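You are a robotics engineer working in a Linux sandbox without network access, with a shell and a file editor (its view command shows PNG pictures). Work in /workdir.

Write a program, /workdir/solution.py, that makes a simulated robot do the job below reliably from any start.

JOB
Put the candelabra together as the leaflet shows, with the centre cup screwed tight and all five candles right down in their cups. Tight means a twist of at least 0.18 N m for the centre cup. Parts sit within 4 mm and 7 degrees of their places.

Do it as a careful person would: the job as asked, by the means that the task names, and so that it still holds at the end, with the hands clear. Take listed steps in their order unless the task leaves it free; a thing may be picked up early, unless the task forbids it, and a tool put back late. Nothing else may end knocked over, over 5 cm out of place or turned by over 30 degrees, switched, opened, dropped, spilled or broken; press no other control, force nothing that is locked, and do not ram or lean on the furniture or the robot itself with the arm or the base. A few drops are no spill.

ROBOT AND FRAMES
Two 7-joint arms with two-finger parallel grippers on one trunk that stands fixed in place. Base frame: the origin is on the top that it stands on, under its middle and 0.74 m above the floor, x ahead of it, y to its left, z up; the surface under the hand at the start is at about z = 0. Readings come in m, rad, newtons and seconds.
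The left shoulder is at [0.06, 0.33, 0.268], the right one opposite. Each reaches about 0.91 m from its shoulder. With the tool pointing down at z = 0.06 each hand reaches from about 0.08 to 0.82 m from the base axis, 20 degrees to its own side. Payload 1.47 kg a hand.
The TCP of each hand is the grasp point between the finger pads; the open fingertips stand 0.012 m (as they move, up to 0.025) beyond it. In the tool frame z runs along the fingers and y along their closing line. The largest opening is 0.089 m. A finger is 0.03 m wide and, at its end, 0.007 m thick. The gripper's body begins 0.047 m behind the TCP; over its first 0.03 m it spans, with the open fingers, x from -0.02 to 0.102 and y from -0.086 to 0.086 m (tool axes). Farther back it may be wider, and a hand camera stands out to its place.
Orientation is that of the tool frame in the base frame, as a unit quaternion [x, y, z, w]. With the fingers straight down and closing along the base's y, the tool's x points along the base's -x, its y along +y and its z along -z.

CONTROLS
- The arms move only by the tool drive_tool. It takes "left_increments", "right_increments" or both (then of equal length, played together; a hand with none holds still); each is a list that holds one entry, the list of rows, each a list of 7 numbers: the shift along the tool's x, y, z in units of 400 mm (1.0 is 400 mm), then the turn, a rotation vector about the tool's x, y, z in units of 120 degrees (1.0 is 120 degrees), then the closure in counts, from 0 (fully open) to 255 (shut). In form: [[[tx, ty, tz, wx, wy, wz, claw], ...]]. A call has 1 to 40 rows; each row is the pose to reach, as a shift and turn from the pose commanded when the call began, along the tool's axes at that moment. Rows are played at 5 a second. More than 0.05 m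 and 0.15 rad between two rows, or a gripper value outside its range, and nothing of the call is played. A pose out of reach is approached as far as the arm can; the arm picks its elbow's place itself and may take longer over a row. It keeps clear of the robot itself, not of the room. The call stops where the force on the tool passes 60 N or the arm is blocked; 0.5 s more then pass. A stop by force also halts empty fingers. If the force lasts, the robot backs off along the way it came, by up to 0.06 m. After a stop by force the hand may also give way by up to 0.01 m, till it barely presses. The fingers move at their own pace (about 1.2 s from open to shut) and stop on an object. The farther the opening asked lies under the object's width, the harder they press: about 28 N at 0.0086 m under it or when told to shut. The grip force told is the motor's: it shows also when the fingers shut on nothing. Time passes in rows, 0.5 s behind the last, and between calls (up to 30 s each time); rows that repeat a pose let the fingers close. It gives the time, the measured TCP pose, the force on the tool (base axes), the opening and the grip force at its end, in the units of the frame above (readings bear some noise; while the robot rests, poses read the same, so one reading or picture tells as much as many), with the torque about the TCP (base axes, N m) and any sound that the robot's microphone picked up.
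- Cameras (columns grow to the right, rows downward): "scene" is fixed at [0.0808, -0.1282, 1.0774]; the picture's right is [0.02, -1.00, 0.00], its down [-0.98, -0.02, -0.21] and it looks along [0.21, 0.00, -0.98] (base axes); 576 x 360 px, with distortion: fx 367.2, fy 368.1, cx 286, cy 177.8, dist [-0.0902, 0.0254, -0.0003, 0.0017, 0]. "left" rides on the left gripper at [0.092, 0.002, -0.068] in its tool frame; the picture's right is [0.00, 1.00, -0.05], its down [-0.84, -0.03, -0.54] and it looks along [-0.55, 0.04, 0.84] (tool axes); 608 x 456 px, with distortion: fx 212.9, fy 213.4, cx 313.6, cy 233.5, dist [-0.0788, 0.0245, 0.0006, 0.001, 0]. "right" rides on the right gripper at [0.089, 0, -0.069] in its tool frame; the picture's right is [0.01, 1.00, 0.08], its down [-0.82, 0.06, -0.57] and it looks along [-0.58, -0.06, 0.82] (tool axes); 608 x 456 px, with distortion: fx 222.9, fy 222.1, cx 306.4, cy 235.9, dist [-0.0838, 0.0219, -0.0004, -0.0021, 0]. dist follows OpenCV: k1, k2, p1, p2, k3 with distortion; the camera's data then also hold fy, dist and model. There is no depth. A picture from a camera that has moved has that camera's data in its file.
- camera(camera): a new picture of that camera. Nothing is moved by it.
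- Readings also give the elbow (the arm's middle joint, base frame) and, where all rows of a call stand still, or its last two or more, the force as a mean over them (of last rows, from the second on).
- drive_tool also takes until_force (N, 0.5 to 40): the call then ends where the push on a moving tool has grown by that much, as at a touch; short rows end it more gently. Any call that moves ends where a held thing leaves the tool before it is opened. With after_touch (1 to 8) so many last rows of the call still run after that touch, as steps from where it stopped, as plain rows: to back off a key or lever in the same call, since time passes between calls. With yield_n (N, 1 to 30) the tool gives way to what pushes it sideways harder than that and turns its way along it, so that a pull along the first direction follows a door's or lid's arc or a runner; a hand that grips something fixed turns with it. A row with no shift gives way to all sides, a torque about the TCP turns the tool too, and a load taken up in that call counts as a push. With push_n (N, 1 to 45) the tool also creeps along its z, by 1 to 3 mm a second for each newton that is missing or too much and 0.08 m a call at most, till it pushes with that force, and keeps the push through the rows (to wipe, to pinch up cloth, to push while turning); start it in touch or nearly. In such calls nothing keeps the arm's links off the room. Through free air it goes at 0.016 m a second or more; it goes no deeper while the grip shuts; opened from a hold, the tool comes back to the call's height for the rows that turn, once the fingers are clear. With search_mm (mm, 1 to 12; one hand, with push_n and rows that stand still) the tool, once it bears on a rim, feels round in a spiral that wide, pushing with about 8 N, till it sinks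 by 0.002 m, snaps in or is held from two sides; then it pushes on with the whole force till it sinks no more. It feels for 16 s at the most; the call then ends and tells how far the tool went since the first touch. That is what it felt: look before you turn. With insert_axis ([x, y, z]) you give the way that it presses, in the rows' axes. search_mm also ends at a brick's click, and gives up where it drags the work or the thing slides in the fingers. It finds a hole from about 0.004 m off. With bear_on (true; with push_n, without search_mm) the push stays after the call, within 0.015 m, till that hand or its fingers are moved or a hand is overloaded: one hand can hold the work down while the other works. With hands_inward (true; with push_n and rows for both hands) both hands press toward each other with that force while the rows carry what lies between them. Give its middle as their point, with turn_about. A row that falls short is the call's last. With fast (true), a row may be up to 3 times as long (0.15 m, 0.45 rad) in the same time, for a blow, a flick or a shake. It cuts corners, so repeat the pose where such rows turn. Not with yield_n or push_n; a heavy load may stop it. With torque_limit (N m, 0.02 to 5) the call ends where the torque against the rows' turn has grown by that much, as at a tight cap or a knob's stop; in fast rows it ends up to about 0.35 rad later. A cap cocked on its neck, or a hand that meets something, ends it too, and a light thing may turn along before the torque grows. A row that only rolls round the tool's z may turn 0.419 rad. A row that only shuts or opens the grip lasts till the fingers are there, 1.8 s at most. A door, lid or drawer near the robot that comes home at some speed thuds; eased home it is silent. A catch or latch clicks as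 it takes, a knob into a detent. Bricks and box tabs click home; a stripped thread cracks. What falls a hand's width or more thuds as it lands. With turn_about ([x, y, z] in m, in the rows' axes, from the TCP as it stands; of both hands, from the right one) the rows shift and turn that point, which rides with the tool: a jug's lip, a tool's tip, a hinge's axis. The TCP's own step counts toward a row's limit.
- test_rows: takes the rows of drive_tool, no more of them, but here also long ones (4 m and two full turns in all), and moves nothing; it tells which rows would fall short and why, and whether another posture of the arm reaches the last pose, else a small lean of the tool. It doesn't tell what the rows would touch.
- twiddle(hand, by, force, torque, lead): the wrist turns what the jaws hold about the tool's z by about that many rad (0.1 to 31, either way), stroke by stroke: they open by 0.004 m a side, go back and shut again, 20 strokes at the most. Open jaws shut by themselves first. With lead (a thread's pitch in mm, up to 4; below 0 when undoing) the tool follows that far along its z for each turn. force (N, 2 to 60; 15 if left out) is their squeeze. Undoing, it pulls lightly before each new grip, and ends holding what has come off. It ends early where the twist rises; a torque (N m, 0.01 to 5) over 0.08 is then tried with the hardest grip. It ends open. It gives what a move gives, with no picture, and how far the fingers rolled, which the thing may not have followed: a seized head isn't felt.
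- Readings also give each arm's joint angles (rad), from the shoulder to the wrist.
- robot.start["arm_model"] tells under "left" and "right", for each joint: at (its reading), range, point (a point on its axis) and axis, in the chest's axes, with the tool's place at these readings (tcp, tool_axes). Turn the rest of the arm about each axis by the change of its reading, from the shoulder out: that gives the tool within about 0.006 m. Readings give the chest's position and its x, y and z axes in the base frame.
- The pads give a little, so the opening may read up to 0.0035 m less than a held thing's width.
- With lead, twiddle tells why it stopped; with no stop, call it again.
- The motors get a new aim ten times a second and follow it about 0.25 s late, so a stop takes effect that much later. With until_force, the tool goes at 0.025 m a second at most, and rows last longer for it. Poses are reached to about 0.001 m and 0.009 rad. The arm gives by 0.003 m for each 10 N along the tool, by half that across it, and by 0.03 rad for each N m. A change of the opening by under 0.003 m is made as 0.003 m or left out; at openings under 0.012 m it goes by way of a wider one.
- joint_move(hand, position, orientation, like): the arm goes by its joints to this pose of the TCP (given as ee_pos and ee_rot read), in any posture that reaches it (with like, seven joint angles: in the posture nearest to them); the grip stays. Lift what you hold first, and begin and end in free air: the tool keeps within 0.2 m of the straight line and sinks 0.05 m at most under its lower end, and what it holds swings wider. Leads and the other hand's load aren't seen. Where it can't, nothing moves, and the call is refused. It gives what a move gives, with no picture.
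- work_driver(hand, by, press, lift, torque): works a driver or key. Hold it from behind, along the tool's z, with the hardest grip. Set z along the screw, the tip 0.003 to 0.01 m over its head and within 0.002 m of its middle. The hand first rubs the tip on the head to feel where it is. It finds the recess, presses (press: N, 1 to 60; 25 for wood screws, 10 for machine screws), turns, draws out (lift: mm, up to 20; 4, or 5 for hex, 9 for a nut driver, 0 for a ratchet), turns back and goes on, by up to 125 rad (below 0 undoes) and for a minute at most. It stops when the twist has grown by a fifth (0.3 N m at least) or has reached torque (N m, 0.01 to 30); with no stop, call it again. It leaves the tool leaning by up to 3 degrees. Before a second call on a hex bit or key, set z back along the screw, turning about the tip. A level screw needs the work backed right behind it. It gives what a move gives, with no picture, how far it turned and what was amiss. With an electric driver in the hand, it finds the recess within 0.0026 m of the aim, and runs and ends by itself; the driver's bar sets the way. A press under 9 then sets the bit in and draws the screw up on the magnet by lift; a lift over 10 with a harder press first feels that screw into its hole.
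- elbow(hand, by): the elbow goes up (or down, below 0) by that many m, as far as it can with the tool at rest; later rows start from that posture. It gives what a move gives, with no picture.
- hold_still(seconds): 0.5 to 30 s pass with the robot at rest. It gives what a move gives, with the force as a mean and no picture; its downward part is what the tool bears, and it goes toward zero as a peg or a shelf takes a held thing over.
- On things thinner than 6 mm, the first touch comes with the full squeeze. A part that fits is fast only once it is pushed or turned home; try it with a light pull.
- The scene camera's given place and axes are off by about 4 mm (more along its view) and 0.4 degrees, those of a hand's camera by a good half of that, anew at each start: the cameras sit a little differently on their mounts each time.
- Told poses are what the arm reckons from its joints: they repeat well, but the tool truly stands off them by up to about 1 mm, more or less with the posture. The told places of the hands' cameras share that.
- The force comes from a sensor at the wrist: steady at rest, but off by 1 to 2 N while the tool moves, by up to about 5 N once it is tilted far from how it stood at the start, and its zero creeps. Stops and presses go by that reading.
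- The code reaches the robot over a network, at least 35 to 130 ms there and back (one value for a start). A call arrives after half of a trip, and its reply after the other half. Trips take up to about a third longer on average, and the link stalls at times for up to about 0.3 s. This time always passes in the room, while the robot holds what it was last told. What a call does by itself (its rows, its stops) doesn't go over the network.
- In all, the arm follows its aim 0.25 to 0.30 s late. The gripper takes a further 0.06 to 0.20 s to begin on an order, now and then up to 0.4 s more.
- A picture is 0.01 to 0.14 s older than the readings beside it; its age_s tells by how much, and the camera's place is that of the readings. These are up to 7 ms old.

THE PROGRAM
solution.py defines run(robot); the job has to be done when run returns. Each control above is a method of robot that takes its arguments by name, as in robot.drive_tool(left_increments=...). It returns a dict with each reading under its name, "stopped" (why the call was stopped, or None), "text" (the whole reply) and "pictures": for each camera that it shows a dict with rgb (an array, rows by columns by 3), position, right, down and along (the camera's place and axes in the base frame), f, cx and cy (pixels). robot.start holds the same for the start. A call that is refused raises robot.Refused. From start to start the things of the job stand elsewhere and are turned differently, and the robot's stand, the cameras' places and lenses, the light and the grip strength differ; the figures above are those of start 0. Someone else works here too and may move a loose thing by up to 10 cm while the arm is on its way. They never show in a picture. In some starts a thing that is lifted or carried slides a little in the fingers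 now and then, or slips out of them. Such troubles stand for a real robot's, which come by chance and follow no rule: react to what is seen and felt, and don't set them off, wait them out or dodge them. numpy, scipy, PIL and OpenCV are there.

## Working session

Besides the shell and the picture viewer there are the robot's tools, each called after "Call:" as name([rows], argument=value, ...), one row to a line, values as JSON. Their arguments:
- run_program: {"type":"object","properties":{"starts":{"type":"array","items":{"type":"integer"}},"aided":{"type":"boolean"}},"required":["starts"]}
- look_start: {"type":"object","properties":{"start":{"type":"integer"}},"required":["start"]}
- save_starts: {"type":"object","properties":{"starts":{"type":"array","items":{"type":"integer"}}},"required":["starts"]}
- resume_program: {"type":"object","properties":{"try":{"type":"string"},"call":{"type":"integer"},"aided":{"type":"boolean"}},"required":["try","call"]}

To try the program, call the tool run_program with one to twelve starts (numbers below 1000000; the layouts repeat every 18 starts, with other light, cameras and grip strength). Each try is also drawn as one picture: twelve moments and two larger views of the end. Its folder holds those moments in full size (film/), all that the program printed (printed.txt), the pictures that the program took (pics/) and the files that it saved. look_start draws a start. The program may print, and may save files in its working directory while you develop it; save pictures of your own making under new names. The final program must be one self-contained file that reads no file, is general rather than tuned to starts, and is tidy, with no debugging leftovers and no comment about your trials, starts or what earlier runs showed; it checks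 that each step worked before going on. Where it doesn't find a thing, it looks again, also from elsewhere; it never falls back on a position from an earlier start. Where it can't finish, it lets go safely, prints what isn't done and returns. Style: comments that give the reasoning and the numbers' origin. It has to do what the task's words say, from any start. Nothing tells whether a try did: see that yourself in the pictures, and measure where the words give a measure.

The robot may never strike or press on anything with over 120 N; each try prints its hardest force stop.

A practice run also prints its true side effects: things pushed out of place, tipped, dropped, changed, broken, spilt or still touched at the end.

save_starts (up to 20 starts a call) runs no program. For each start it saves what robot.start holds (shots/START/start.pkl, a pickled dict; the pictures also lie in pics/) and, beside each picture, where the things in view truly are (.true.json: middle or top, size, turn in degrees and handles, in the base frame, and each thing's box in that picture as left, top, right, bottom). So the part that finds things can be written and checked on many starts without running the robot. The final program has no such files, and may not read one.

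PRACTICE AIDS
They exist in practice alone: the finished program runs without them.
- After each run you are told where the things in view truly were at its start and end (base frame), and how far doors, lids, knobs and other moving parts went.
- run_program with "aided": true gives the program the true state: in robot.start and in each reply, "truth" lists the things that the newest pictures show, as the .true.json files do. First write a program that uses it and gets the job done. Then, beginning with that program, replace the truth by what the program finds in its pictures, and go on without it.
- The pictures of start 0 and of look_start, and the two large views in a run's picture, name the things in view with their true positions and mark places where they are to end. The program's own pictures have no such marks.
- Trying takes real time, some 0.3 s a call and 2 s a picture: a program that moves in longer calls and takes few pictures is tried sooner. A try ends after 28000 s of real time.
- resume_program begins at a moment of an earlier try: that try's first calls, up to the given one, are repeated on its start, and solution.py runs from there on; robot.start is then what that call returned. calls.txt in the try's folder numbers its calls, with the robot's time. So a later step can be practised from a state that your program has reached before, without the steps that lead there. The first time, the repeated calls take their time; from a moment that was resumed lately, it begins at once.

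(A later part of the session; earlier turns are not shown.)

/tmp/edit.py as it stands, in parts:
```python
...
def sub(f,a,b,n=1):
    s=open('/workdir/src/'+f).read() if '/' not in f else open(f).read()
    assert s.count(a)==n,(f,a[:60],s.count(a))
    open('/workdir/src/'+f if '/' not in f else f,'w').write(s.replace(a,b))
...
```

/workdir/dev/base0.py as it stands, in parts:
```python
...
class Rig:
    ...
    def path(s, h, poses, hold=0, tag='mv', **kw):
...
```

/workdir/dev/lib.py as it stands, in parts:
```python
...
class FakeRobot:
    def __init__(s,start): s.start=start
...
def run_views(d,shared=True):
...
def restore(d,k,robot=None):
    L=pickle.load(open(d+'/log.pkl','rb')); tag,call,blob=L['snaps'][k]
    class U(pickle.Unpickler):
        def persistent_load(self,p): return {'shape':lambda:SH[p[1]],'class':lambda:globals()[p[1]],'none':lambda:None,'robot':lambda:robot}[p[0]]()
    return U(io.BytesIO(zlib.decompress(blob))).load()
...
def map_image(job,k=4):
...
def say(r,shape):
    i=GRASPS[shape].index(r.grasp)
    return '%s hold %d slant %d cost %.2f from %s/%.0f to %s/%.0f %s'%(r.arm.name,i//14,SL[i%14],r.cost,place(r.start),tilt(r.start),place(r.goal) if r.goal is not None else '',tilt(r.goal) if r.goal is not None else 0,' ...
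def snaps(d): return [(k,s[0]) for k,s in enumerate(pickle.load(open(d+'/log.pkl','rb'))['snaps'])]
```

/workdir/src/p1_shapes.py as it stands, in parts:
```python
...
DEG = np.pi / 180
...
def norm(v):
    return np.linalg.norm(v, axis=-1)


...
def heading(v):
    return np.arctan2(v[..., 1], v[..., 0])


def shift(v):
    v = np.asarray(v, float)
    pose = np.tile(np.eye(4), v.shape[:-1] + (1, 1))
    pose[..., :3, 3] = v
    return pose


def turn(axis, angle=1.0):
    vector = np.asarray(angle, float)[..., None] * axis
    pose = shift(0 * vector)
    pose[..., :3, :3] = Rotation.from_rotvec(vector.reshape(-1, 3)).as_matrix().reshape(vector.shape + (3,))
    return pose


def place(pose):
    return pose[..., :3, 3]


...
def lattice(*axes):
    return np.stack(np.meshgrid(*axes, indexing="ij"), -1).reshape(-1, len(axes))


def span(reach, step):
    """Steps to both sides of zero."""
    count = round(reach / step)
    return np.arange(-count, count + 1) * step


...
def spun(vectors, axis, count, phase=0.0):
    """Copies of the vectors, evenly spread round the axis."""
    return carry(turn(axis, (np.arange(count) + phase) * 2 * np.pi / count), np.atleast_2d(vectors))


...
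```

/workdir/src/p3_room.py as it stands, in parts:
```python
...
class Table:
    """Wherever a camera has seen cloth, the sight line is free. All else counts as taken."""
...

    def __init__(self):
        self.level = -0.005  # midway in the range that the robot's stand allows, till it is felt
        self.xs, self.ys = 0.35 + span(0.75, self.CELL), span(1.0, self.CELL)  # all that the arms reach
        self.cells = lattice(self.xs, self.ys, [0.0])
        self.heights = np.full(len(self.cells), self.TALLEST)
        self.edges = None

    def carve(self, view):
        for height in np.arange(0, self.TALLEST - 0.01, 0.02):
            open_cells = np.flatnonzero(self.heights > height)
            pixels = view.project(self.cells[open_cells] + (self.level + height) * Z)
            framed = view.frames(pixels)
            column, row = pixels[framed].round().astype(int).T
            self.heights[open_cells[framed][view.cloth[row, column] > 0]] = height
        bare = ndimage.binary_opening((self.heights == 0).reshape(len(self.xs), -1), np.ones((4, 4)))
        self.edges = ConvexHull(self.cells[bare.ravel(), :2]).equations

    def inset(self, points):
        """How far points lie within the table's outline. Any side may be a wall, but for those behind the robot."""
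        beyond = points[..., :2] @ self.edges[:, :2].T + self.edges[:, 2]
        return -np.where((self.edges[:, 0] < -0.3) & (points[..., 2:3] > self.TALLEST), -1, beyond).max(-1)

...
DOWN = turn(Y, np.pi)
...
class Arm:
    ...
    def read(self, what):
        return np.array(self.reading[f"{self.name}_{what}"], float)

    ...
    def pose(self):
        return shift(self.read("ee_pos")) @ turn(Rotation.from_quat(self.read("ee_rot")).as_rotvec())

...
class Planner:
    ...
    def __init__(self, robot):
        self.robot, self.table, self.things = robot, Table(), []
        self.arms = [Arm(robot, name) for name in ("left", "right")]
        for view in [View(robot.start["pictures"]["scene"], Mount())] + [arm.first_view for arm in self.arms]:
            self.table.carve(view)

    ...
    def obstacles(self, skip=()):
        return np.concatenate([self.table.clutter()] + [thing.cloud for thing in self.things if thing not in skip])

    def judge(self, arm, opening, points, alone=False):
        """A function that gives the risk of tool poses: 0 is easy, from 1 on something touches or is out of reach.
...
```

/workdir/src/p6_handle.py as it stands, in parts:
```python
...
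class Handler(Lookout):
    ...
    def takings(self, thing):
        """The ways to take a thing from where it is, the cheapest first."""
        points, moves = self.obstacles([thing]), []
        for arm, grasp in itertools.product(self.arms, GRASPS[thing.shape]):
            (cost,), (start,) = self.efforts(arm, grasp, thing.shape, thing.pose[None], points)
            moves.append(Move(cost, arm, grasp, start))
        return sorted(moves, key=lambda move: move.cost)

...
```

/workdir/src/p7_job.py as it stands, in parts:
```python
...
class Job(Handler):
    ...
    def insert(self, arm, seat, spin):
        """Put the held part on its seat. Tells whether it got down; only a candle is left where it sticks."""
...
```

```bash
cd /workdir && cat src/p7_job.py; cat dev/log.py; cat dev/lib.py; ls dev runs
```

```text
# ---------------------------------------------------------------------------
# The job
# ---------------------------------------------------------------------------

SEATED = 2.5 * MM  # a part no higher than this is down; the job allows 4 mm
THREAD = 5.3 * MM  # the centre cup drops onto its stud till this much is left to screw
# Twists in N m. The job asks for 0.18, and the wrist reads to about 0.03.
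TIGHT, TIGHTEST = 0.21, 0.26


class Job(Handler):
    def __init__(self, robot):
        super().__init__(robot)
        self.seats, self.tight = [], False

    def lay_out(self):
        """The seats in the leaflet's order. Candles go from low to high; of like parts, those by the foot go first."""
        nearest = sorted(self.things, key=lambda thing: norm(thing.middle - self.foot.middle))
        (long,), (short,), pans, (bead,), candles, (cup,) = ([t for t in nearest if t.shape is shape] for shape in KIT)
        stack = ((long, 0.095, 0), (bead, 0.111, 0), (short, 0.133, np.pi / 2), (cup, 0.149, 0))
        seats = [Seat(part, self.foot, shift(z * Z) @ turn(Z, yaw), STUD_TOP - z) for part, z, yaw in stack]
        sockets = [(long, -0.115), (long, 0.115), (short, -0.085), (short, 0.085)]
        for parts, z in ((pans, 0.0178), (candles, 0.022)):
            seats += [Seat(part, base, shift([x, 0, z]), 0.042 - z) for part, (base, x) in zip(parts, sockets)]
        return seats + [Seat(candles[4], cup, shift(0.026 * Z), 0.02)]

    def access(self, part):
        return self.takings(part)[0].cost

    def rehearse(self):
        """For each seat, the risk of picking its part up once all the earlier ones are in place, and the seat's pose."""
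        before, results = [seat.part.pose for seat in self.seats], []
        for seat in self.seats:
            results.append((self.access(seat.part), seat.pose))
            seat.part.pose = seat.pose
        for seat, pose in zip(self.seats, before):
            seat.part.pose = pose
        return results

    def prepare(self):
        """Find everything, choose the way of the long branch, stand up what lies and move what it would overhang."""
        self.take_stock()
        self.seats, options = self.lay_out(), []
        for _ in range(2):
            self.foot.pose = self.foot.pose @ turn(Z, np.pi / 2)
            options.append((self.rehearse(), self.foot.pose))
        results, self.foot.pose = min(options, key=lambda option: sum(min(risk, 1) for risk, _ in option[0]))
        for seat, (risk, pose) in zip(self.seats, results):
            if not upright(seat.part) or risk > self.access(seat.part) + 0.4:
                self.persist(self.set_aside, Seat(seat.part, self.foot, inv(self.foot.pose) @ pose, seat.depth))

    def persist(self, step, seat):
        """Repeat a step till it reports success, and look things over after each mishap."""
        self.mishaps, trouble = 0, None
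        for _ in range(12):
            try:
                if trouble:
                    self.recover(seat)
                trouble = None
                if step(seat):
                    return
            except Trouble as mishap:
                self.mishaps, trouble = self.mishaps + 1, mishap
        raise Hopeless(str(trouble or f"no progress with the {seat.part.shape.name}"))

    def recover(self, seat):
        """Empty the hands, and see where the stand and the part are now."""
        part = seat.part
        self.free_hands()
        self.regain_stand()
        if part in self.built:
            return
        last = part.pose
        if norm((part.middle - place(seat.pose))[:2]) < 0.04 and self.gauge(seat, self.circle_seat(seat)) is not None:
            return
        part.pose = rested(part.shape, last, self.table.level)
        part.pose = self.find_again(part)

    def relocate(self, part, move):
        self.pick(part, move)
        self.set_down(move.arm, move.goal)
        if not upright(part):  # it rolls or topples as the fingers open
            part.pose = self.find_again(part)

    def set_aside(self, seat):
        self.relocate(seat.part, self.plan(seat, aside=True))
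        return upright(seat.part)

    def advance(self, seat):
        """Bring a part one move nearer to its seat. Tells whether it sits there."""
        part = seat.part
        if part in self.built:
            return True
        move = self.plan(seat, aside=False)
        arm = move.arm
        if seat.grips:
            self.take(part, move)
            down = self.lower(arm, seat, shift(place(seat.pose) - place(part.pose)) @ arm.aim)
        elif move.final:
            self.pick(part, move)
            down = self.insert(arm, seat, inv(seat.pose) @ move.goal)
        else:
            self.relocate(part, move)
            return False
        if part.shape is CUP:
            self.run_down(arm)
        self.let_go(arm)
        if down:
            self.gauge(seat, [arm.look()])
        if part not in self.built:
            raise Trouble(f"the {part.shape.name} does not sit in its place")
        return True

    def circle_seat(self, seat):
        return self.circle(carry(seat.pose, seat.part.shape.high[2] * Z), [0.2] * 3)

    def gauge(self, seat, views):
        """How far above its seat a part is seen, or None if it isn't there. If it is down, it counts as built in."""
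        part = seat.part
        if not self.sight_stand(views):
            raise Trouble("the stand is not where it was")
        guess = Thing(part.shape, seat.pose @ turn(Z, heading((inv(seat.pose) @ part.pose)[:3, 0])))
        others = [thing for thing in self.things if thing is not part]
        # One picture can't tell a candle's lean from its height. A branch has play on the square post.
        sway = span(6 * DEG * (part.shape is CANDLE and len(views) > 1), 1.5 * DEG)
        trials = lattice(np.arange(-3 * MM, seat.depth + 4 * MM, MM), sway, sway,
                         span(6 * DEG * (part.shape in BRANCHES), 0.75 * DEG))
        motions = shift(trials[:, :1] * Z) @ about(carry(seat.pose, 0.01 * Z), turn(trials[:, 1:]))
        guess.pose = motions[agreement([guess], views, motions, others, blur=0.8).argmax()] @ guess.pose
        lean = DEG * (part.shape is CANDLE)  # a candle has that much play in its socket
        refine([guess], views, [0.1 * MM, 0.1 * MM, MM, lean, lean, 0], others, frame=seat.pose @ shift(0.01 * Z), reaches=(3, 2, 1.5))
        self.built = [thing for thing in self.built if thing is not part]
        if agreement([guess], views, others=others)[0] < 0.25:
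            return None
        part.pose, rise = guess.pose, (place(guess.pose) - place(seat.pose))[2]
        if rise < SEATED:
            part.pose = shift(place(seat.pose) - place(part.pose)) @ part.pose
            self.built.append(part)
        return rise

    def sight_seat(self, arm, seat, above):
        """With the part in the hand, measure both it and its seat in the same pictures, so that their errors cancel."""
        part, views = arm.held, []
        for side in (-0.03, 0.03):  # from straight above, the part would hide its seat
            with contextlib.suppress(NoWay):
                self.travel(arm, above @ shift(side * Y))
                views.append(arm.look())
        if not views:
            raise NoWay(f"no way to the place of the {part.shape.name}")
        self.sight_held(arm, views[-1])
        for view in views:
            view.load = Thing(part.shape, view.tool @ arm.grip)
        self.things.remove(part)
        there = self.sight_stand(views)
        self.things.append(part)
        if not there:
            raise Trouble("the stand is not where it was")
        copies, mouth = [copy.copy(thing) for thing in self.built], carry(seat.pose, seat.depth * Z)
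        refine(copies, [view.near(mouth, 0.025) for view in views], [MM, MM, MM, 0, 0, 0], reaches=(3, 2, 1.5))
        return shift(place(copies[0].pose) - place(self.built[0].pose)) @ seat.pose

    def insert(self, arm, seat, spin):
        """Put the held part on its seat. Tells whether it got down; only a candle is left where it sticks."""
        for swivel in (0, 5 * DEG, -5 * DEG):  # the post may face a little otherwise than it seemed
            above = shift((seat.depth + 0.045) * Z) @ seat.pose @ spin @ arm.grasp.tool
            target = self.sight_seat(arm, seat, above) @ spin @ turn(Z, swivel)
            home = target @ inv(arm.grip)
            self.travel(arm, shift((seat.depth + 0.02) * Z) @ home)
            down = self.lower(arm, seat, shift(THREAD * (seat.part.shape is CUP) * Z) @ home)
            if down or seat.grips:
                return down
            arm.move(shift((place(above) - place(arm.pose))[2] * Z) @ arm.pose)
        raise Trouble(f"the {seat.part.shape.name} does not go on")

    def lower(self, arm, seat, home):
        """Lower the held part onto its seat, feeling round wherever it rests on a rim. Tells whether it got down."""
        def rise():
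            return (place(arm.pose) - place(home))[2]

        if seat.part.shape is not CANDLE:
            pushes, wring = (5, 7, 9, 11, 13), 0
        elif seat.base.shape is CUP:  # here the foot takes any push, while a twist might loosen the cup
            pushes, wring = (12, 20, 28, 36, 45, 45), 0
        else:  # from about 13 N on a branch's end the stand would tip; wringing gets a tight candle in with less
            pushes, wring = (8, 8, 10, 10, 12, 12, 14, 16), 12 * DEG
        arm.feel(shift(-4 * MM * Z) @ home, 3, step=1.5 * MM)
        for push in pushes:
            before = rise()
            if before < SEATED and not seat.grips:
                break
            arm.press(push, 4.8 if wring else 3, wring)
            stalled = rise() > before - 1.5 * MM
            if stalled and rise() < SEATED:
                break
            if stalled and not seat.grips:
                arm.press(min(push, 8), 0.4, search_mm=3, insert_axis=(-arm.aim[2, :3]).tolist())
        down = rise() < SEATED
        if seat.grips:
            arm.press(1, 1.6)  # takes the strain off the arm
        return down

    def run_down(self, arm):
        """Spin the cup down its thread with a light grip."""
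        arm.held = None
        arm.open_to(arm.width + 0.01)
        arm.move(plumb(arm, place(self.foot.pose) * (1, 1, 0) + place(arm.pose) * Z))
        # The stud is an M8, of 1.25 mm pitch, and takes a good four turns.
        for _ in range(4):
            if arm.note(self.robot.twiddle(hand=arm.name, by=4 * np.pi, force=15, lead=1.25, torque=0.08)):
                return
        raise Trouble("the centre cup turns without end")

    def tighten(self, seat):
        """Twist the cup by its collar, where the pads have most leverage, and read the torque at the wrist."""
        points = self.beside(seat)
        arm = min(self.arms, key=lambda arm: self.efforts(arm, GRASPS[CUP][0], CUP, seat.pose[None], points)[0][0])
        # The jaws close across the short branch, whose bows rise beside the collar.
        tools = seat.pose @ turn(Z, np.array([100, -80]) * DEG) @ shift((0.0155 + fingertip(0.034)) * Z) @ DOWN
        risk = self.judge(arm, 0.046, points, alone=True)
        tool = tools[(risk(tools) + risk(tools @ turn(Z, 24 * DEG)) + 0.1 * arm.miss(tools)).argmin()]
        arm.open_to(0.046)
        self.travel(arm, shift(HOVER * Z) @ tool)
        if arm.feel(tool, 5):
            raise Trouble("the hand met something beside the centre cup")
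        idle, twists = arm.read("moment")[2], [0]
        arm.open_to(0)
        # By its own weight the foot may hold on the cloth to 0.2 N m only, so the hand presses it down.
        # Too much of that uses up the pads' friction; later tries vary it.
        push = (14, 22, 8)[self.mishaps % 3]
        arm.drive(np.array([arm.aim] * 5), push_n=push, bear_on=True)
        while len(twists) < 9 and np.mean(twists[-2:]) < TIGHTEST:
            arm.drive(np.array([arm.aim @ turn(Z, 3 * DEG)] * 3), push_n=push, bear_on=True)
            twists.append(arm.read("moment")[2] - idle)
            self.tight |= bool(np.mean(twists[-2:]) > TIGHT)
        arm.press(1, 1.6)
        self.let_go(arm)
        if not self.sight_stand([arm.look()]):
            self.regain_stand()
        if not self.tight:
            raise Trouble("the centre cup does not get tight")
        return True

    def inspect(self):
        """Look the candles over once more; the rest is locked by them and by the cup. What seems amiss gets a closer look."""
        views = self.circle(carry(self.foot.pose, 0.2 * Z), [0.25] * 3)
        for seat in self.seats:
            if seat.part.shape is CANDLE:
                self.gauge(seat, views)
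            if seat.part not in self.built:
                self.gauge(seat, self.circle_seat(seat))

    def work(self):
        self.prepare()
        for _ in range(3):
            for seat in self.seats:
                self.persist(self.advance, seat)
                if seat.part.shape is CUP and not self.tight:
                    self.persist(self.tighten, seat)
            self.inspect()
            if not self.undone():
                return

    def undone(self):
        loose = [f"a {seat.part.shape.name} is not in its place" for seat in self.seats if seat.part not in self.built]
        return (loose if self.seats else ["nothing is put together"]) + ["the centre cup is not tight"] * (not self.tight)

    def withdraw(self):
        """Leave the hands empty and well clear of the work."""
        with contextlib.suppress(Trouble):
            self.free_hands()
        for arm in self.arms if self.built else ():
            with contextlib.suppress(Trouble):
                self.park(arm, np.array([(*thing.middle, thing.shape.radius) for thing in self.built]))


def run(robot):
    job = Job(robot)
    try:
        job.work()
    except (Trouble, Hopeless) as trouble:
        print("Stopped:", trouble)
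    job.withdraw()
    print("Not done: " + "; ".join(job.undone()) if job.undone() else "The candelabra is put together.")


# ======================= development logging (not part of the final program) =======================
import pickle as _pk, time as _time
np.set_printoptions(suppress=True, precision=2, linewidth=220)
_LOG = {'views': [], 'calls': 0}
def _save():
    _pk.dump(_LOG, open('log.pkl', 'wb'))
_look = Arm.look
def _look2(self):
    r = self.robot.camera(camera=self.name); p = r['pictures'][self.name]; _LOG['calls'] += 1
    v = View(p, self.mount, self.pose, self.opening); v.index = len(_LOG['views']); v.truth = r.get('truth')
    job = _LOG_JOB[0] if _LOG_JOB else None
    _LOG['views'].append(dict(cam=self.name, pic={k: x for k, x in p.items() if k != 'rgb'}, tool=self.pose, opening=self.opening, mount=self.mount.error.copy(),
        truth=r.get('truth'), call=_LOG['calls'], level=job.table.level if job else 0, things=[(t.shape.name, t.pose.copy(), t is self.held) for t in job.things] if job else []))
    print(f'  [{_LOG["calls"]}] look {v.index} {self.name}')
    return v
_LOG_JOB = []
Arm.look = _look2
def lean_and_yaw(pose):
    axis = np.cross(-Z, pose[:3, 2])
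    lean = unit(axis) * np.arctan2(norm(axis), -pose[2, 2])
    return lean, heading((turn(-lean) @ pose @ DOWN)[:3, 0])
_note = Arm.note
def _note2(self, reading, aim=None):
    _LOG['calls'] += 1
    r = _note(self, reading, aim)
    import sys
    names = []; f = sys._getframe(1)
    while f and len(names) < 3:
        if not f.f_code.co_name.startswith('_') and f.f_code.co_name not in ('drive', 'swing', 'run', '<module>'): names.append(f.f_code.co_name)
        f = f.f_back
    lean, yaw = lean_and_yaw(self.pose)
    extra = {k: v for k, v in reading.items() if not k.startswith(('left', 'right', 'chest')) and k not in ('text', 'pictures', 'truth', 'time', 'stopped')}
    print(f'    [{_LOG["calls"]}]', '<'.join(names), self.name[0], (place(self.pose) * 1000).round(1), 'e', ((place(self.pose) - place(self.aim)) * 1000).round(1), 'yaw %.1f lean %.1f' % (yaw / DEG, norm(lean) / DEG), 'F', self.read('ft_force'), 'M', self.read('moment'), 'op %.1f' % (self.opening * 1000),
          'q', self.read('joint angles').round(1), 't', reading['time'], ('STOP ' + r[:70]) if r else '', extra or '')
    return r
Arm.note = _note2
import io as _io, zlib as _zlib
class _P(_pk.Pickler):
    def persistent_id(self, o):
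        if isinstance(o, Shape): return ('shape', o.name)
        if isinstance(o, type) and globals().get(o.__name__) is o and o.__module__ == Shape.__module__: return ('class', o.__name__)
        if isinstance(o, View): return ('none',)
        if _LOG_JOB and o is _LOG_JOB[0].robot: return ('robot',)
def _snap(tag, extra=None):
    if not _LOG_JOB: return
    f = _io.BytesIO(); _P(f).dump((_LOG_JOB[0], extra)); S = _LOG.setdefault('snaps', [])
    S.append((tag, _LOG['calls'], _zlib.compress(f.getvalue(), 1))); return len(S) - 1
_tinit = Trouble.__init__
def _tinit2(self, *a):
    import sys
    loc = {k: v for k, v in sys._getframe(1).f_locals.items() if isinstance(v, (Arm, Thing, Seat)) or isinstance(v, np.ndarray) and v.size <= 16}
    print('  TROUBLE', *a, '[snap %s]' % _snap(a[0] if a else '', loc)); _tinit(self, *a)
Trouble.__init__ = _tinit2
_pinit = Planner.__init__
def _pinit2(self, robot):
    _pinit(self, robot); _LOG_JOB[:] = [self]; _LOG['start'] = {k: v for k, v in robot.start.items() if k != 'pictures'}
Planner.__init__ = _pinit2
_NAMES = {'bead': 'spacer bead', 'candle': 'red candle', 'foot': 'candelabra foot'}
def _err(t):
    for e in _LOG['views'][::-1][:12]:
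        c = [x for x in e['truth'] or [] if x['name'] == _NAMES.get(t.shape.name, t.shape.name)]
        if c:
            x = min(c, key=lambda x: norm(t.middle - x['centre']))
            if norm(t.middle - x['centre']) > 0.03 and len(c) < KIT.get(t.shape, 1): continue
            s = 'err %s' % ((t.middle - x['centre']) * 1000).round(1)
            if t.shape in (LONG, SHORT, FOOT): s += ' yaw %.1f' % (wrap(heading(t.pose[:3, 0]) - x['yaw'] * DEG, np.pi / 2) / DEG)
            return s + ' tilt %.1f/%d' % (np.arccos(min(1, t.pose[2, 2])) / DEG, x['tilt'])
    return 'at %s tilt %.1f yaw %.1f' % ((t.middle * 1000).round(1), np.arccos(min(1, t.pose[2, 2])) / DEG, heading(t.pose[:3, 0]) / DEG)
def _wrap(owner, name, after, before=None):
    f = owner[name] if isinstance(owner, dict) else getattr(owner, name)
    def g(*a, **k):
        b = before(*a, **k) if before else None
        t = _time.process_time(); r = f(*a, **k)
        s = after(r, b, *a, **k)
        if s: print('*', name, s, '(%.1fs)' % (_time.process_time() - t))
        return r
    g.__code__ = g.__code__.replace(co_name='_g')
    owner.__setitem__(name, g) if isinstance(owner, dict) else setattr(owner, name, g)
import sys as _sys
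_wrap(globals(), 'track', lambda r, b, g, *a, **k: None if _sys._getframe(2).f_code.co_name in ('identify', 'prop_up', 'has_strayed') else '%s %.2f %s' % (g[0].shape.name, r, _err(g[0])))
_wrap(globals(), 'candidates', lambda r, b, s, *a: '%s %s' % (s.name, [round(float(x[0]), 2) for x in r[:KIT.get(s, 1) + 3]]))
_wrap(Job, 'identify', lambda r, b, j, t: '%s %.2f %s' % (t.shape.name, r, _err(t)))
_wrap(Job, 'find', lambda r, b, *a, **k: '; '.join(t.shape.name + ' ' + _err(t) for t in r))
_wrap(Job, 'has_strayed', lambda r, b, j, t, v: r and t.shape.name + ' ' + _err(t))
_wrap(Job, 'calibrate', lambda r, b, j: ' '.join('%s %s %s' % (arm.name, place(arm.mount.error) * 1000, rotvec(arm.mount.error) / DEG) for arm in j.arms) + ' level %.1f foot %s' % (j.table.level * 1000, _err(j.foot)))
_wrap(Job, 'rehearse', lambda r, b, j: str([round(float(x[0]), 2) for x in r]))
_wrap(Job, 'plan', lambda r, b, j, seat, *a, **k: '#%s %s %s hold %d slant %d cost %.2f from %s/%.0f to %s/%.0f final %s' % ([s.part for s in j.seats].index(seat.part), seat.part.shape.name, r.arm.name, GRASPS[seat.part.shape].index(r.grasp) // 14, [0, 12, -12, 22, -22, 32, -32, 41, -41, 52, 62, -62, 90, -90][GRASPS[seat.part.shape].index(r.grasp) % 14], r.cost, place(r.start), np.arccos(r.start[2, 2].clip(-1, 1)) / DEG, place(r.goal), np.arccos(r.goal[2, 2].clip(-1, 1)) / DEG, r.final))
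_wrap(Job, 'gauge', lambda r, b, j, seat, views: '%s rise %s agree %.2f %s' % (seat.part.shape.name, r and round(r * 1000, 1), agreement([seat.part], views, others=j.things)[0], _err(seat.part)))
_wrap(Job, 'sight_held', lambda r, b, j, arm, v: '%s agree %.2f moved %s %s %s' % (arm.held.shape.name, agreement([arm.held], [v])[0], ((carry(arm.grip, arm.held.shape.middle) - carry(b, arm.held.shape.middle)) * 1000).round(1), (rotvec(arm.grip @ inv(b)) / DEG).round(1), _err(arm.held)), lambda j, arm, v: arm.grip.copy())
_wrap(Job, 'lower', lambda r, b, j, arm, seat, home: '%s %s calls %d off(tool) %s' % (arm.held.shape.name, r, _LOG['calls'] - b, (place(inv(home) @ arm.pose) * 1000).round(1)), lambda *a: _LOG['calls'])
_wrap(Job, 'sight_post', lambda r, b, j, v: _err(j.foot))
for _n in ('advance', 'set_aside', 'tighten', 'recover'): _wrap(Job, _n, lambda *a: None, lambda j, seat, n=_n: print('* ====', n, seat.part.shape.name, 'after call', _LOG['calls'], '[snap %s]' % _snap(n, seat)))
_run = run
def run(robot):
    t = _time.process_time()
    try: _run(robot)
    finally:
        _save(); print(' ' * 3000); print('cpu', round(_time.process_time() - t), 'calls', _LOG['calls'], 'views', len(_LOG['views']))
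import sys,glob,pickle,time,os
sys.path.insert(0,'/workdir/dev')
from util import load,sheet,grid
for f in sorted(glob.glob('/workdir/src/p*.py')): exec(compile(open(f).read(),f,'exec'))
np.set_printoptions(suppress=True,precision=2,linewidth=200)
BY={'long branch':LONG,'short branch':SHORT,'spacer bead':BEAD,'drip pan':PAN,'red candle':CANDLE,'centre cup':CUP,'candelabra foot':FOOT}
def view_of(f,mounts):
    p,d=load(f); c=d['cam']; s=d['state']; m=mounts.setdefault(c,Mount())
    if c=='scene': v=View(p,m)
    else:
        T=shift(s[c+'_ee_pos']); T[:3,:3]=Rotation.from_quat(s[c+'_ee_rot']).as_matrix()
        v=View(p,m,T,s[c+'_opening'])
    v.truth=d['reply'].get('truth'); v.cam=c; return v
def truth_things(tr):
    out=[]
    for t in tr:
        if t['name'] in BY:
            s=BY[t['name']]; out.append(Thing(s,shift([*t['centre'][:2],t['foot_top_z'][0]])@turn(Z,t['yaw']*DEG)))
    return out
def overlay(v,group,others=(),size=600,pad=1.25,dots=True,gain=1.0):
    pts,tg=v.outline(group,others)
    if len(pts)==0: return np.zeros((size,size,3),np.uint8)
    uv=v.project(pts); c=(uv.min(0)+uv.max(0))/2; k=size/(pad*np.ptp(uv,axis=0).max()+4)
    M=np.array([[k,0,size/2-k*c[0]],[0,k,size/2-k*c[1]]])
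    im=cv2.warpAffine(v.rgb,M,(size,size),flags=cv2.INTER_CUBIC)
    im=(255*(im/255.)**(0.75)).astype(np.uint8)
    if dots:
        for q in (uv-c)*k+size/2: cv2.circle(im,(int(q[0]*16),int(q[1]*16)),20,(0,255,255),-1,cv2.LINE_AA,4)
    return im
class FakeRobot:
    def __init__(s,start): s.start=start
    def camera(s,camera): return s.start
def start_of(i): return pickle.load(open(f'/workdir/shots/{i}/start.pkl','rb'))
SH={s.name:s for s in BY.values()}
def run_views(d,shared=True):
    L=pickle.load(open(d+'/log.pkl','rb')); fs=[f for f in sorted(glob.glob(d+'/pics/*.png'),key=lambda f:int(os.path.basename(f).split('_')[0])) if '/000_' not in f and 'scene' not in f]
    fs=fs[-len(L['views']):]
    assert len(fs)==len(L['views']),(len(fs),len(L['views']))
    M={'left':Mount(),'right':Mount()}; V=[]
    for k,(f,e) in enumerate(zip(fs,L['views'])):
        m=M[e['cam']]
        if not shared: m=Mount(); m.error=e['mount']
        v=View(dict(e['pic'],rgb=cv2.imread(f)[:,:,::-1]),m,e['tool'],e['opening']); v.truth=e['truth']; v.cam=e['cam']; v.entry=e; v.index=k; V.append(v)
    return V,M,L
RUNS=[f'/workdir/runs/013_start{i}' for i in range(18,27)]+[f'/workdir/runs/014_start{i}' for i in range(27,36)]
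def all_truth(V):
    out=[]
    for v in V:
        for t in v.truth or []:
            if not any(t['name']==o['name'] and norm(np.array(t['centre'])-o['centre'])<0.005 for o in out): out.append(t)
    return out
def true_level(tr): return [t['foot_top_z'][0] for t in tr if t['name']=='candelabra foot'][0]

import io,zlib
def restore(d,k,robot=None):
    L=pickle.load(open(d+'/log.pkl','rb')); tag,call,blob=L['snaps'][k]
    class U(pickle.Unpickler):
        def persistent_load(self,p): return {'shape':lambda:SH[p[1]],'class':lambda:globals()[p[1]],'none':lambda:None,'robot':lambda:robot}[p[0]]()
    return U(io.BytesIO(zlib.decompress(blob))).load()
def put(arm,pose,q=None):
    q=arm.solve(pose[None])[0][0] if q is None else q
    arm.reading=dict(arm.reading); arm.reading[arm.name+'_ee_pos']=place(pose); arm.reading[arm.name+'_ee_rot']=Rotation.from_matrix(pose[:3,:3]).as_quat(); arm.reading[arm.name+'_joint angles']=q; arm.aim=pose
    if arm.held: arm.held.pose=pose@arm.grip
def map_image(job,k=4):
    H=job.table.heights.reshape(len(job.table.xs),-1)
    ins=(job.table.inset(job.table.cells)>0).reshape(H.shape)
    im=cv2.applyColorMap((H/0.28*255).astype(np.uint8),cv2.COLORMAP_JET); im[~ins]//=3
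    im=cv2.resize(im[::-1,::-1],None,fx=k,fy=k,interpolation=0)
    px=lambda p:(int((job.table.ys[-1]-p[1])/0.01*k+k/2),int((job.table.xs[-1]-p[0])/0.01*k+k/2))
    for t in job.things:
        for p in t.cloud: cv2.circle(im,px(p),1,{'red':(0,0,255),'gold':(0,200,255),'silver':(200,200,200)}[t.shape.colour],-1)
    for a in job.arms:
        for b in a.balls(a.read('joint angles')[None])[0]: cv2.circle(im,px(b),int(b[3]*100*k),(255,255,255),1)
    return im
SL=[0, 12, -12, 22, -22, 32, -32, 41, -41, 52, 62, -62, 90, -90]
def tilt(p): return np.arccos(p[2,2].clip(-1,1))/DEG
def say(r,shape):
    i=GRASPS[shape].index(r.grasp)
    return '%s hold %d slant %d cost %.2f from %s/%.0f to %s/%.0f %s'%(r.arm.name,i//14,SL[i%14],r.cost,place(r.start),tilt(r.start),place(r.goal) if r.goal is not None else '',tilt(r.goal) if r.goal is not None else 0,'final' if r.final else '')
def snaps(d): return [(k,s[0]) for k,s in enumerate(pickle.load(open(d+'/log.pkl','rb'))['snaps'])]
dev:
base0.py
brief.sh
build.sh
build_inject.sh
cal1.py
cal2.py
ctx.sh
edit.py
fix5.npy
inject.py
lib.py
log.py
lowers.py
mc.py
pr.sh
resume.py
show.sh
slips.py
smoke.py
test_find.py
test_id.py
tight.py
util.py

runs:
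002_start1
003_start0
004_start5
005_start5
006_start5
007_start5
009_start0
009_start5
010_start0
011_start5
012_start5
013_start18
013_start19
013_start20
013_start21
013_start22
013_start23
013_start24
013_start25
013_start26
014_start27
014_start28
014_start29
014_start30
014_start31
014_start32
014_start33
014_start34
014_start35
015_start4
016_start4
017_start1
017_start4
018_start4
019_start4
020_start1
020_start4
021_start0
021_start10
021_start11
021_start12
021_start13
021_start2
021_start3
021_start5
021_start6
021_start7
021_start8
021_start9
022_start12
023_start1
023_start12
023_start14
023_start15
023_start16
023_start17
023_start18
023_start2
023_start26
023_start3
023_start4
023_start6
```

```bash
cd /workdir && cat dev/edit.py dev/smoke.py dev/mc.py dev/show.sh dev/ctx.sh dev/brief.sh dev/inject.py dev/resume.py; dev/ctx.sh 023_start16 "met something" 3 1 2 | cut -c1-220
```

```text
import sys
def sub(f,a,b,n=1):
    s=open('/workdir/src/'+f).read() if '/' not in f else open(f).read()
    assert s.count(a)==n,(f,a[:60],s.count(a))
    open('/workdir/src/'+f if '/' not in f else f,'w').write(s.replace(a,b))
def between(f,a,b,new):
    p='/workdir/src/'+f; s=open(p).read(); i=s.index(a); j=s.index(b,i) if b else len(s)
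    open(p,'w').write(s[:i]+new+s[j:])
# runs the job from a snapshot against a kinematic stand-in, with the vision stubbed
exec(open('/workdir/dev/lib.py').read())
class Fake:
    class Refused(Exception): pass
    def out(s,arm,pose,stop=None,q=None):
        a=copy.copy(arm); a.held=None; put(a,pose,q); r=a.reading; r['stopped']=stop; s.calls+=1
        r[arm.name+'_opening']=max(WIDEST*(1-arm.claw/255),s.width); r[arm.name+'_moment']=[0,0,0.3*(arm.claw==255)]; return r
    def arm(s,n): return s.job.arms[n=='right']
    def joint_move(s,hand,position,orientation,like): return s.out(s.arm(hand),shift(position)@turn(Rotation.from_quat(orientation).as_rotvec()),q=np.array(like))
    def twiddle(s,hand,**k): return s.out(s.arm(hand),s.arm(hand).aim,'x')
    def drive_tool(s,**k):
        n='left' if 'left_increments' in k else 'right'; rows=np.array(k[n+'_increments'][0]); assert len(rows)<=40,len(rows)
        P=shift(rows[:,:3]*.4)@turn(rows[:,3:6]*120*DEG); D=inv(np.concatenate([[np.eye(4)],P[:-1]]))@P
        assert norm(place(D)).max()<.05 and norm(rotvec(D)).max()<.15
        return s.out(s.arm(n),s.arm(n).aim@P[-1])
def stub(job,r,v):
    r.job=job; r.width=0; r.calls=0; Arm.look=lambda a:copy.copy(v)
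    globals()['track']=lambda *a,**k:1; globals()['refine']=lambda *a,**k:None
    job.sight_held=lambda *a:None; job.sight_stand=lambda *a:True; job.table.carve=lambda v:None; job.prepare=lambda:None
    def take(t,m): r.width=m.grasp.width; Job.take(job,t,m)
    def gauge(seat,views):
        seat.part.pose=seat.pose
        if seat.part not in job.built: job.built.append(seat.part)
    def find_again(t):
        return rested(PAN,shift(place(t.pose)),job.table.level) if t.shape is PAN and 70<tilt(t.pose)<80 else t.pose
    job.take=take; job.gauge=gauge; job.find_again=find_again
if __name__=='__main__':
    d=sys.argv[1]; V,M,L=run_views(d,False); r=Fake(); job,seat=restore(d,int(sys.argv[2]),r); stub(job,r,V[0])
    Trouble.__init__=lambda s,*a:print('TROUBLE',*a)
    job.work(); job.withdraw(); print(job.undone(),r.calls)
exec(open('/workdir/dev/lib.py').read())
rng=np.random.default_rng(1)
for d in sys.argv[1:]:
    seen=set(); n=bad=0
    for k,tag in snaps(d):
        if tag not in('advance','set_aside'): continue
        job,seat=restore(d,k); job.mishaps=0; p=seat.part
        key=([s.part for s in job.seats].index(p),upright(p))
        if key in seen or p in job.built or p.shape is CANDLE: continue
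        seen.add(key); base=p.pose; pts=job.obstacles([p]); tree=cKDTree(pts)
        for i in range(4):
            for _ in range(50):
                p.pose=shift(rng.uniform(.04,.1)*turn(Z,rng.uniform(0,7))[:3,0])@base
                if tree.query(p.cloud)[0].min()>0.008 and job.table.inset(p.cloud).min()>0.02 and job.table.height_at(p.middle)==0: break
            m=job.takings(p)[0]; n+=1
            if m.cost>1.2:
                bad+=m.cost>9
                near=sorted((round(cKDTree(t.cloud).query(p.cloud)[0].min()*1000),t.shape.name[:6]+'*'*(t in job.built)) for t in job.things if t is not p)[:3]
                print(d[-7:],k,p.shape.name,say(m,p.shape),near,'clutter',round(cKDTree(job.table.clutter()).query(p.cloud)[0].min()*1000),flush=True)
    print(d,n,bad,flush=True)
#!/bin/bash
grep -n -E '^\*|TROUBLE|Not done|Stopped|put together|Error|error' /workdir/runs/$1/printed.txt | cut -c1-${2:-170}
#!/bin/bash
# ctx.sh RUN PATTERN BEFORE AFTER [max]
grep -E -m ${5:-1} -B$3 -A$4 "$2" /workdir/runs/$1/printed.txt | sed -e 's/ q \[[^]]*\]//' -e 's/ M \[[^]]*\]//' -e 's/ e \[[^]]*\]//' -e 's/STOP stopped in row/STOP/' -e 's/  */ /g' | cut -c1-${W:-150}
#!/bin/bash
# brief.sh RUN FROMPATTERN LINES
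grep -E '^\*|TROUBLE|Not done|Stopped|put together|Error' /workdir/runs/$1/printed.txt | grep -v -E 'sight_post|track foot|no free way|candidates|====|rehearse|^\* find' | sed -n "/${2:-plan}/,\$p" | sed -e 's/ *([0-9.]*s)$//' -e 's/  */ /g' -e 's/\[ /[/g' -e 's/ \]/]/g' -e 's/^\* //' -e 's/centre //; s/drip //; s/ branch//; s/TROUBLE the/!/' | cut -c1-${W:-130} | head -${3:-40}

# ---- practice only: lets a few parts fall on the way, to exercise the recovery ----
_swing = Arm.swing
_DROP = {}
def _swing2(self, goal, angles):
    _swing(self, goal, angles)
    job = _LOG_JOB[0]
    key = round(float(job.robot.start['pictures']['scene']['position'][0]), 4) if 'scene' in job.robot.start.get('pictures', {}) else 0
    if not self.held or key in _SPARED or not job.seats: return
    if not _DROP:
        rng = np.random.default_rng(int(abs(key) * 1e4))
        for choices in _GROUPS: _DROP[int(rng.choice(choices))] = int(rng.integers(1, 4))
    i = [s.part for s in job.seats].index(self.held)
    if _DROP.get(i, 0) > 0:
        _DROP[i] -= 1
        if _DROP[i] == 0 or norm((self.held.middle - job.foot.middle)[:2]) < 0.2:
            _DROP[i] = 0
            print('* DROP', self.held.shape.name, self.held.middle, 'foot', job.foot.middle)
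            held, self.held = self.held, None
            self.open_to(self.opening + 0.008); self.held = held; self.open_to(0)
Arm.swing = _swing2
# usage: resume.py RUN SNAP  -> solution.py that carries on from that snapshot
import sys,pickle,base64,subprocess
subprocess.run('/workdir/dev/build.sh')
L=pickle.load(open(sys.argv[1]+'/log.pkl','rb')); tag,call,blob=L['snaps'][int(sys.argv[2])]
open('/workdir/solution.py','a').write(f'''
import base64 as _b64
_BLOB = {base64.b64encode(blob)!r}
def _jinit(self, robot):
    SH = {{s.name: s for s in (FOOT, *KIT)}}
    class U(_pk.Unpickler):
        def persistent_load(s, p): return {{'shape':lambda:SH[p[1]],'class':lambda:globals()[p[1]],'none':lambda:None,'robot':lambda:robot}}[p[0]]()
    job, extra = U(_io.BytesIO(_zlib.decompress(_b64.b64decode(_BLOB)))).load()
    self.__dict__.update(job.__dict__); _LOG_JOB[:] = [self]; _LOG['calls'] = {call}
Job.__init__ = _jinit
Job.prepare = lambda self: None
''' + (open(sys.argv[3]).read() if len(sys.argv)>3 else ''))
print('resume at call',call,tag)
 [140] look 47 left
* track long branch 0.69 err [-0.5 0. 1.1] yaw 0.1 tilt 0.0/0 (0.2s)
 [141] feel<take<pick l [391.8 -84.9 25.4] yaw -172.0 lean 0.2 F [0.6 0.4 0.2] op 51.9 t 314.8 STOP 16 (left hand): the force on the tool changed by a
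 TROUBLE the left hand met something on its way to the long branch [snap 6]
* ==== recover long branch after call 141 [snap 7]
--
 [166] look 57 left
* track long branch 0.75 err [ 0.1 -0.2 1.1] yaw 0.2 tilt 0.0/0 (0.2s)
 [167] feel<take<pick l [392.8 -85.3 25. ] yaw 8.3 lean 0.3 F [0.4 0.5 0.9] op 51.9 t 373.6 STOP 16 (left hand): the force on the tool changed by as m
 TROUBLE the left hand met something on its way to the long branch [snap 9]
* ==== recover long branch after call 167 [snap 10]
```

```bash
cd /workdir && cat > /tmp/a.py <<'E'
exec(open('dev/lib.py').read())
d='runs/023_start16'
job,loc=restore(d,6)
print(loc.keys(), place(loc['tool']), job.table.level)
t=loc['thing']
print(t.middle, heading(t.pose[:3,0])/DEG, job.foot.middle, norm((t.middle-job.foot.middle)[:2]))
job.mishaps=0
for m in job.takings(t)[:12]: print(say(m,t.shape))
V,M,L=run_views(d,False)
cv2.imwrite('view/a.png',np.hstack([V[47].rgb[:,:,::-1],cv2.resize(map_image(job),(608,456))]))
E
python3 /tmp/a.py
```

```text
dict_keys(['thing', 'arm', 'before', 'tool']) [ 0.39 -0.08  0.02] -0.007358639865002153
[ 0.39 -0.08  0.01] -171.88795354686383 [ 0.34 -0.15  0.07] 0.08718463521586234
left hold 2 slant 0 cost 0.62 from [ 0.39 -0.08 -0.01]/0 to /0 
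right hold 1 slant -32 cost 0.68 from [ 0.39 -0.08 -0.01]/0 to /0 
left hold 1 slant -12 cost 0.76 from [ 0.39 -0.08 -0.01]/0 to /0 
left hold 2 slant 12 cost 0.76 from [ 0.39 -0.08 -0.01]/0 to /0 
right hold 2 slant 32 cost 0.79 from [ 0.39 -0.08 -0.01]/0 to /0 
right hold 1 slant -41 cost 0.81 from [ 0.39 -0.08 -0.01]/0 to /0 
left hold 1 slant 0 cost 0.84 from [ 0.39 -0.08 -0.01]/0 to /0 
right hold 1 slant -22 cost 0.84 from [ 0.39 -0.08 -0.01]/0 to /0 
right hold 2 slant 22 cost 0.86 from [ 0.39 -0.08 -0.01]/0 to /0 
right hold 2 slant 41 cost 0.88 from [ 0.39 -0.08 -0.01]/0 to /0 
left hold 0 slant 22 cost 0.95 from [ 0.39 -0.08 -0.01]/0 to /0 
left hold 0 slant -12 cost 0.98 from [ 0.39 -0.08 -0.01]/0 to /0 
```

View /workdir/view/a.png

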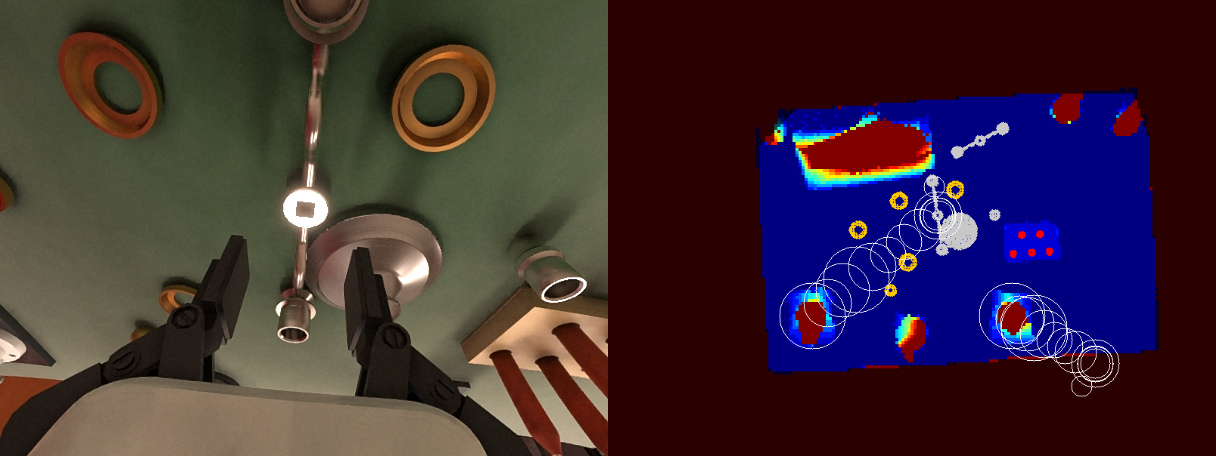

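```bash
cd /workdir && rm -rf src_023 && cp -r src src_023 && cat > /tmp/e.py <<'E'
import sys; sys.path.insert(0,'dev')
from edit import *
# --- table outline includes the arms' bases
sub('p3_room.py','''    def __init__(self):
        self.level = -0.005  # midway in the range that the robot's stand allows, till it is felt
''','''    def __init__(self, shoulders):
        self.level = -0.005  # midway in the range that the robot's stand allows, till it is felt
        # The arms stand on the table, though they may hide its corners behind them.
        self.bases = (np.array(shoulders) + spun(0.14 * X, Z, 8)).reshape(-1, 3)
''')
sub('p3_room.py','ConvexHull(self.cells[bare.ravel(), :2]).equations','ConvexHull(np.vstack([self.cells[bare.ravel()], self.bases])[:, :2]).equations')
sub('p3_room.py','''        self.robot, self.table, self.things = robot, Table(), []
        self.arms = [Arm(robot, name) for name in ("left", "right")]
''','''        self.robot, self.arms = robot, [Arm(robot, name) for name in ("left", "right")]
        self.table, self.things = Table([arm.shoulder for arm in self.arms]), []
''')
E
python3 /tmp/e.py; cat > /tmp/a.py <<'E'
exec(open('dev/lib.py').read())
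ims=[]
for d in sorted(glob.glob('runs/02[013]_start*')):
    k=len(snaps(d))-1
    job,loc=restore(d,k)
    print(d,[round(float(job.table.inset(a.shoulder*(1,1,0))),3) for a in job.arms], [round(float(restore(d,0)[0].table.inset(a.shoulder*(1,1,0))),3) for a in job.arms],job.arms[0].shoulder)
E
python3 /tmp/a.py
```

```text
runs/020_start1 [0.213, 0.141] [0.213, 0.141] [0.06 0.33 0.27]
runs/020_start4 [0.069, 0.065] [0.069, 0.065] [0.06 0.33 0.27]
runs/021_start0 [0.122, 0.13] [0.122, 0.13] [0.06 0.33 0.27]
runs/021_start10 [0.126, 0.067] [0.125, 0.067] [0.06 0.33 0.27]
runs/021_start11 [0.084, 0.172] [0.084, 0.172] [0.06 0.33 0.27]
runs/021_start12 [0.05, 0.054] [0.049, 0.054] [0.06 0.33 0.27]
runs/021_start13 [0.096, 0.053] [0.095, 0.053] [0.06 0.33 0.27]
runs/021_start2 [0.101, 0.065] [0.101, 0.065] [0.06 0.33 0.27]
runs/021_start3 [0.024, 0.191] [0.003, 0.183] [0.06 0.33 0.27]
runs/021_start5 [0.071, 0.173] [0.071, 0.173] [0.06 0.33 0.27]
runs/021_start6 [0.049, 0.131] [0.045, 0.128] [0.06 0.33 0.27]
runs/021_start7 [0.168, 0.088] [0.165, 0.082] [0.06 0.33 0.27]
runs/021_start8 [0.139, 0.099] [0.139, 0.099] [0.06 0.33 0.27]
runs/021_start9 [0.094, 0.107] [0.094, 0.107] [0.06 0.33 0.27]
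runs/023_start1 [0.216, 0.142] [0.205, 0.134] [0.06 0.33 0.27]
runs/023_start12 [0.049, 0.054] [0.049, 0.054] [0.06 0.33 0.27]
runs/023_start14 [-0.018, 0.15] [-0.077, 0.147] [0.06 0.33 0.27]
runs/023_start15 [0.086, 0.107] [0.063, 0.104] [0.06 0.33 0.27]
runs/023_start16 [0.153, 0.147] [0.14, 0.065] [0.06 0.33 0.27]
runs/023_start17 [0.057, 0.057] [0.057, 0.055] [0.06 0.33 0.27]
runs/023_start18 [0.13, 0.139] [0.13, 0.139] [0.06 0.33 0.27]
runs/023_start2 [0.1, 0.065] [0.1, 0.065] [0.06 0.33 0.27]
runs/023_start26 [0.135, 0.101] [0.135, 0.101] [0.06 0.33 0.27]
runs/023_start3 [0.029, 0.191] [0.003, 0.183] [0.06 0.33 0.27]
runs/023_start4 [0.069, 0.065] [0.069, 0.065] [0.06 0.33 0.27]
runs/023_start6 [0.047, 0.127] [0.046, 0.127] [0.06 0.33 0.27]
```

```bash
cd /workdir && sed -i 's/spun(0.14 \* X, Z, 8)/spun(0.11 * X, Z, 8)/' src/p3_room.py && cat >> dev/lib.py <<'E'
_restore=restore
def restore(d,k,robot=None):
    job,x=_restore(d,k,robot)
    t=job.table
    if not hasattr(t,'bases'):
        t.bases=Table([a.shoulder for a in job.arms]).bases
        bare = ndimage.binary_opening((t.heights == 0).reshape(len(t.xs), -1), np.ones((4, 4)))
        t.edges=ConvexHull(np.vstack([t.cells[bare.ravel()], t.bases])[:, :2]).equations
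    for a in job.arms:
        if not hasattr(a,'tried'): a.tried=[]
    return job,x
E
cat > /tmp/a.py <<'E'
exec(open('dev/lib.py').read())
ims=[]
for d in ['runs/023_start14','runs/023_start3','runs/023_start17','runs/023_start12']:
    job,loc=restore(d,0)
    ims.append(map_image(job,3))
    for arm in job.arms:
        outward = np.sign(arm.shoulder[1]) * np.arange(-40, 121, 20) * DEG
        bearing, radius, height, roll = lattice(outward, (0.23, 0.32), (0.34, 0.48, 0.62), span(1.6, 1.6)).T
        spots = (shift(arm.shoulder * (1, 1, 0)) @ turn(Z, bearing) @ shift(np.c_[radius, 0 * radius, height])@ turn(Z, np.pi + roll) @ DOWN)
        r=job.judge(arm, arm.opening, job.obstacles(),alone=True)(spots)
        print(d,arm.name,r.reshape(9,-1).min(1))
cv2.imwrite('view/a.png',np.vstack([np.hstack(ims[:2]),np.hstack(ims[2:])]))
E
python3 /tmp/a.py
```

```text
runs/023_start14 left [ 0.    0.02  0.24  9.82 31.6  52.56 60.28 53.09 32.43]
runs/023_start14 right [0. 0. 0. 0. 0. 0. 0. 0. 0.]
runs/023_start3 left [ 0.    0.01  0.09  8.79 29.97 51.36 59.96 53.87 33.79]
runs/023_start3 right [0. 0. 0. 0. 0. 0. 0. 0. 0.]
runs/023_start17 left [0. 0. 0. 0. 0. 0. 0. 0. 0.]
runs/023_start17 right [0.   0.   0.   0.   0.02 1.74 5.55 5.55 1.74]
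runs/023_start12 left [0. 0. 0. 0. 0. 0. 0. 0. 0.]
runs/023_start12 right [0.   0.   0.   0.   0.   0.54 2.88 2.88 0.54]
```

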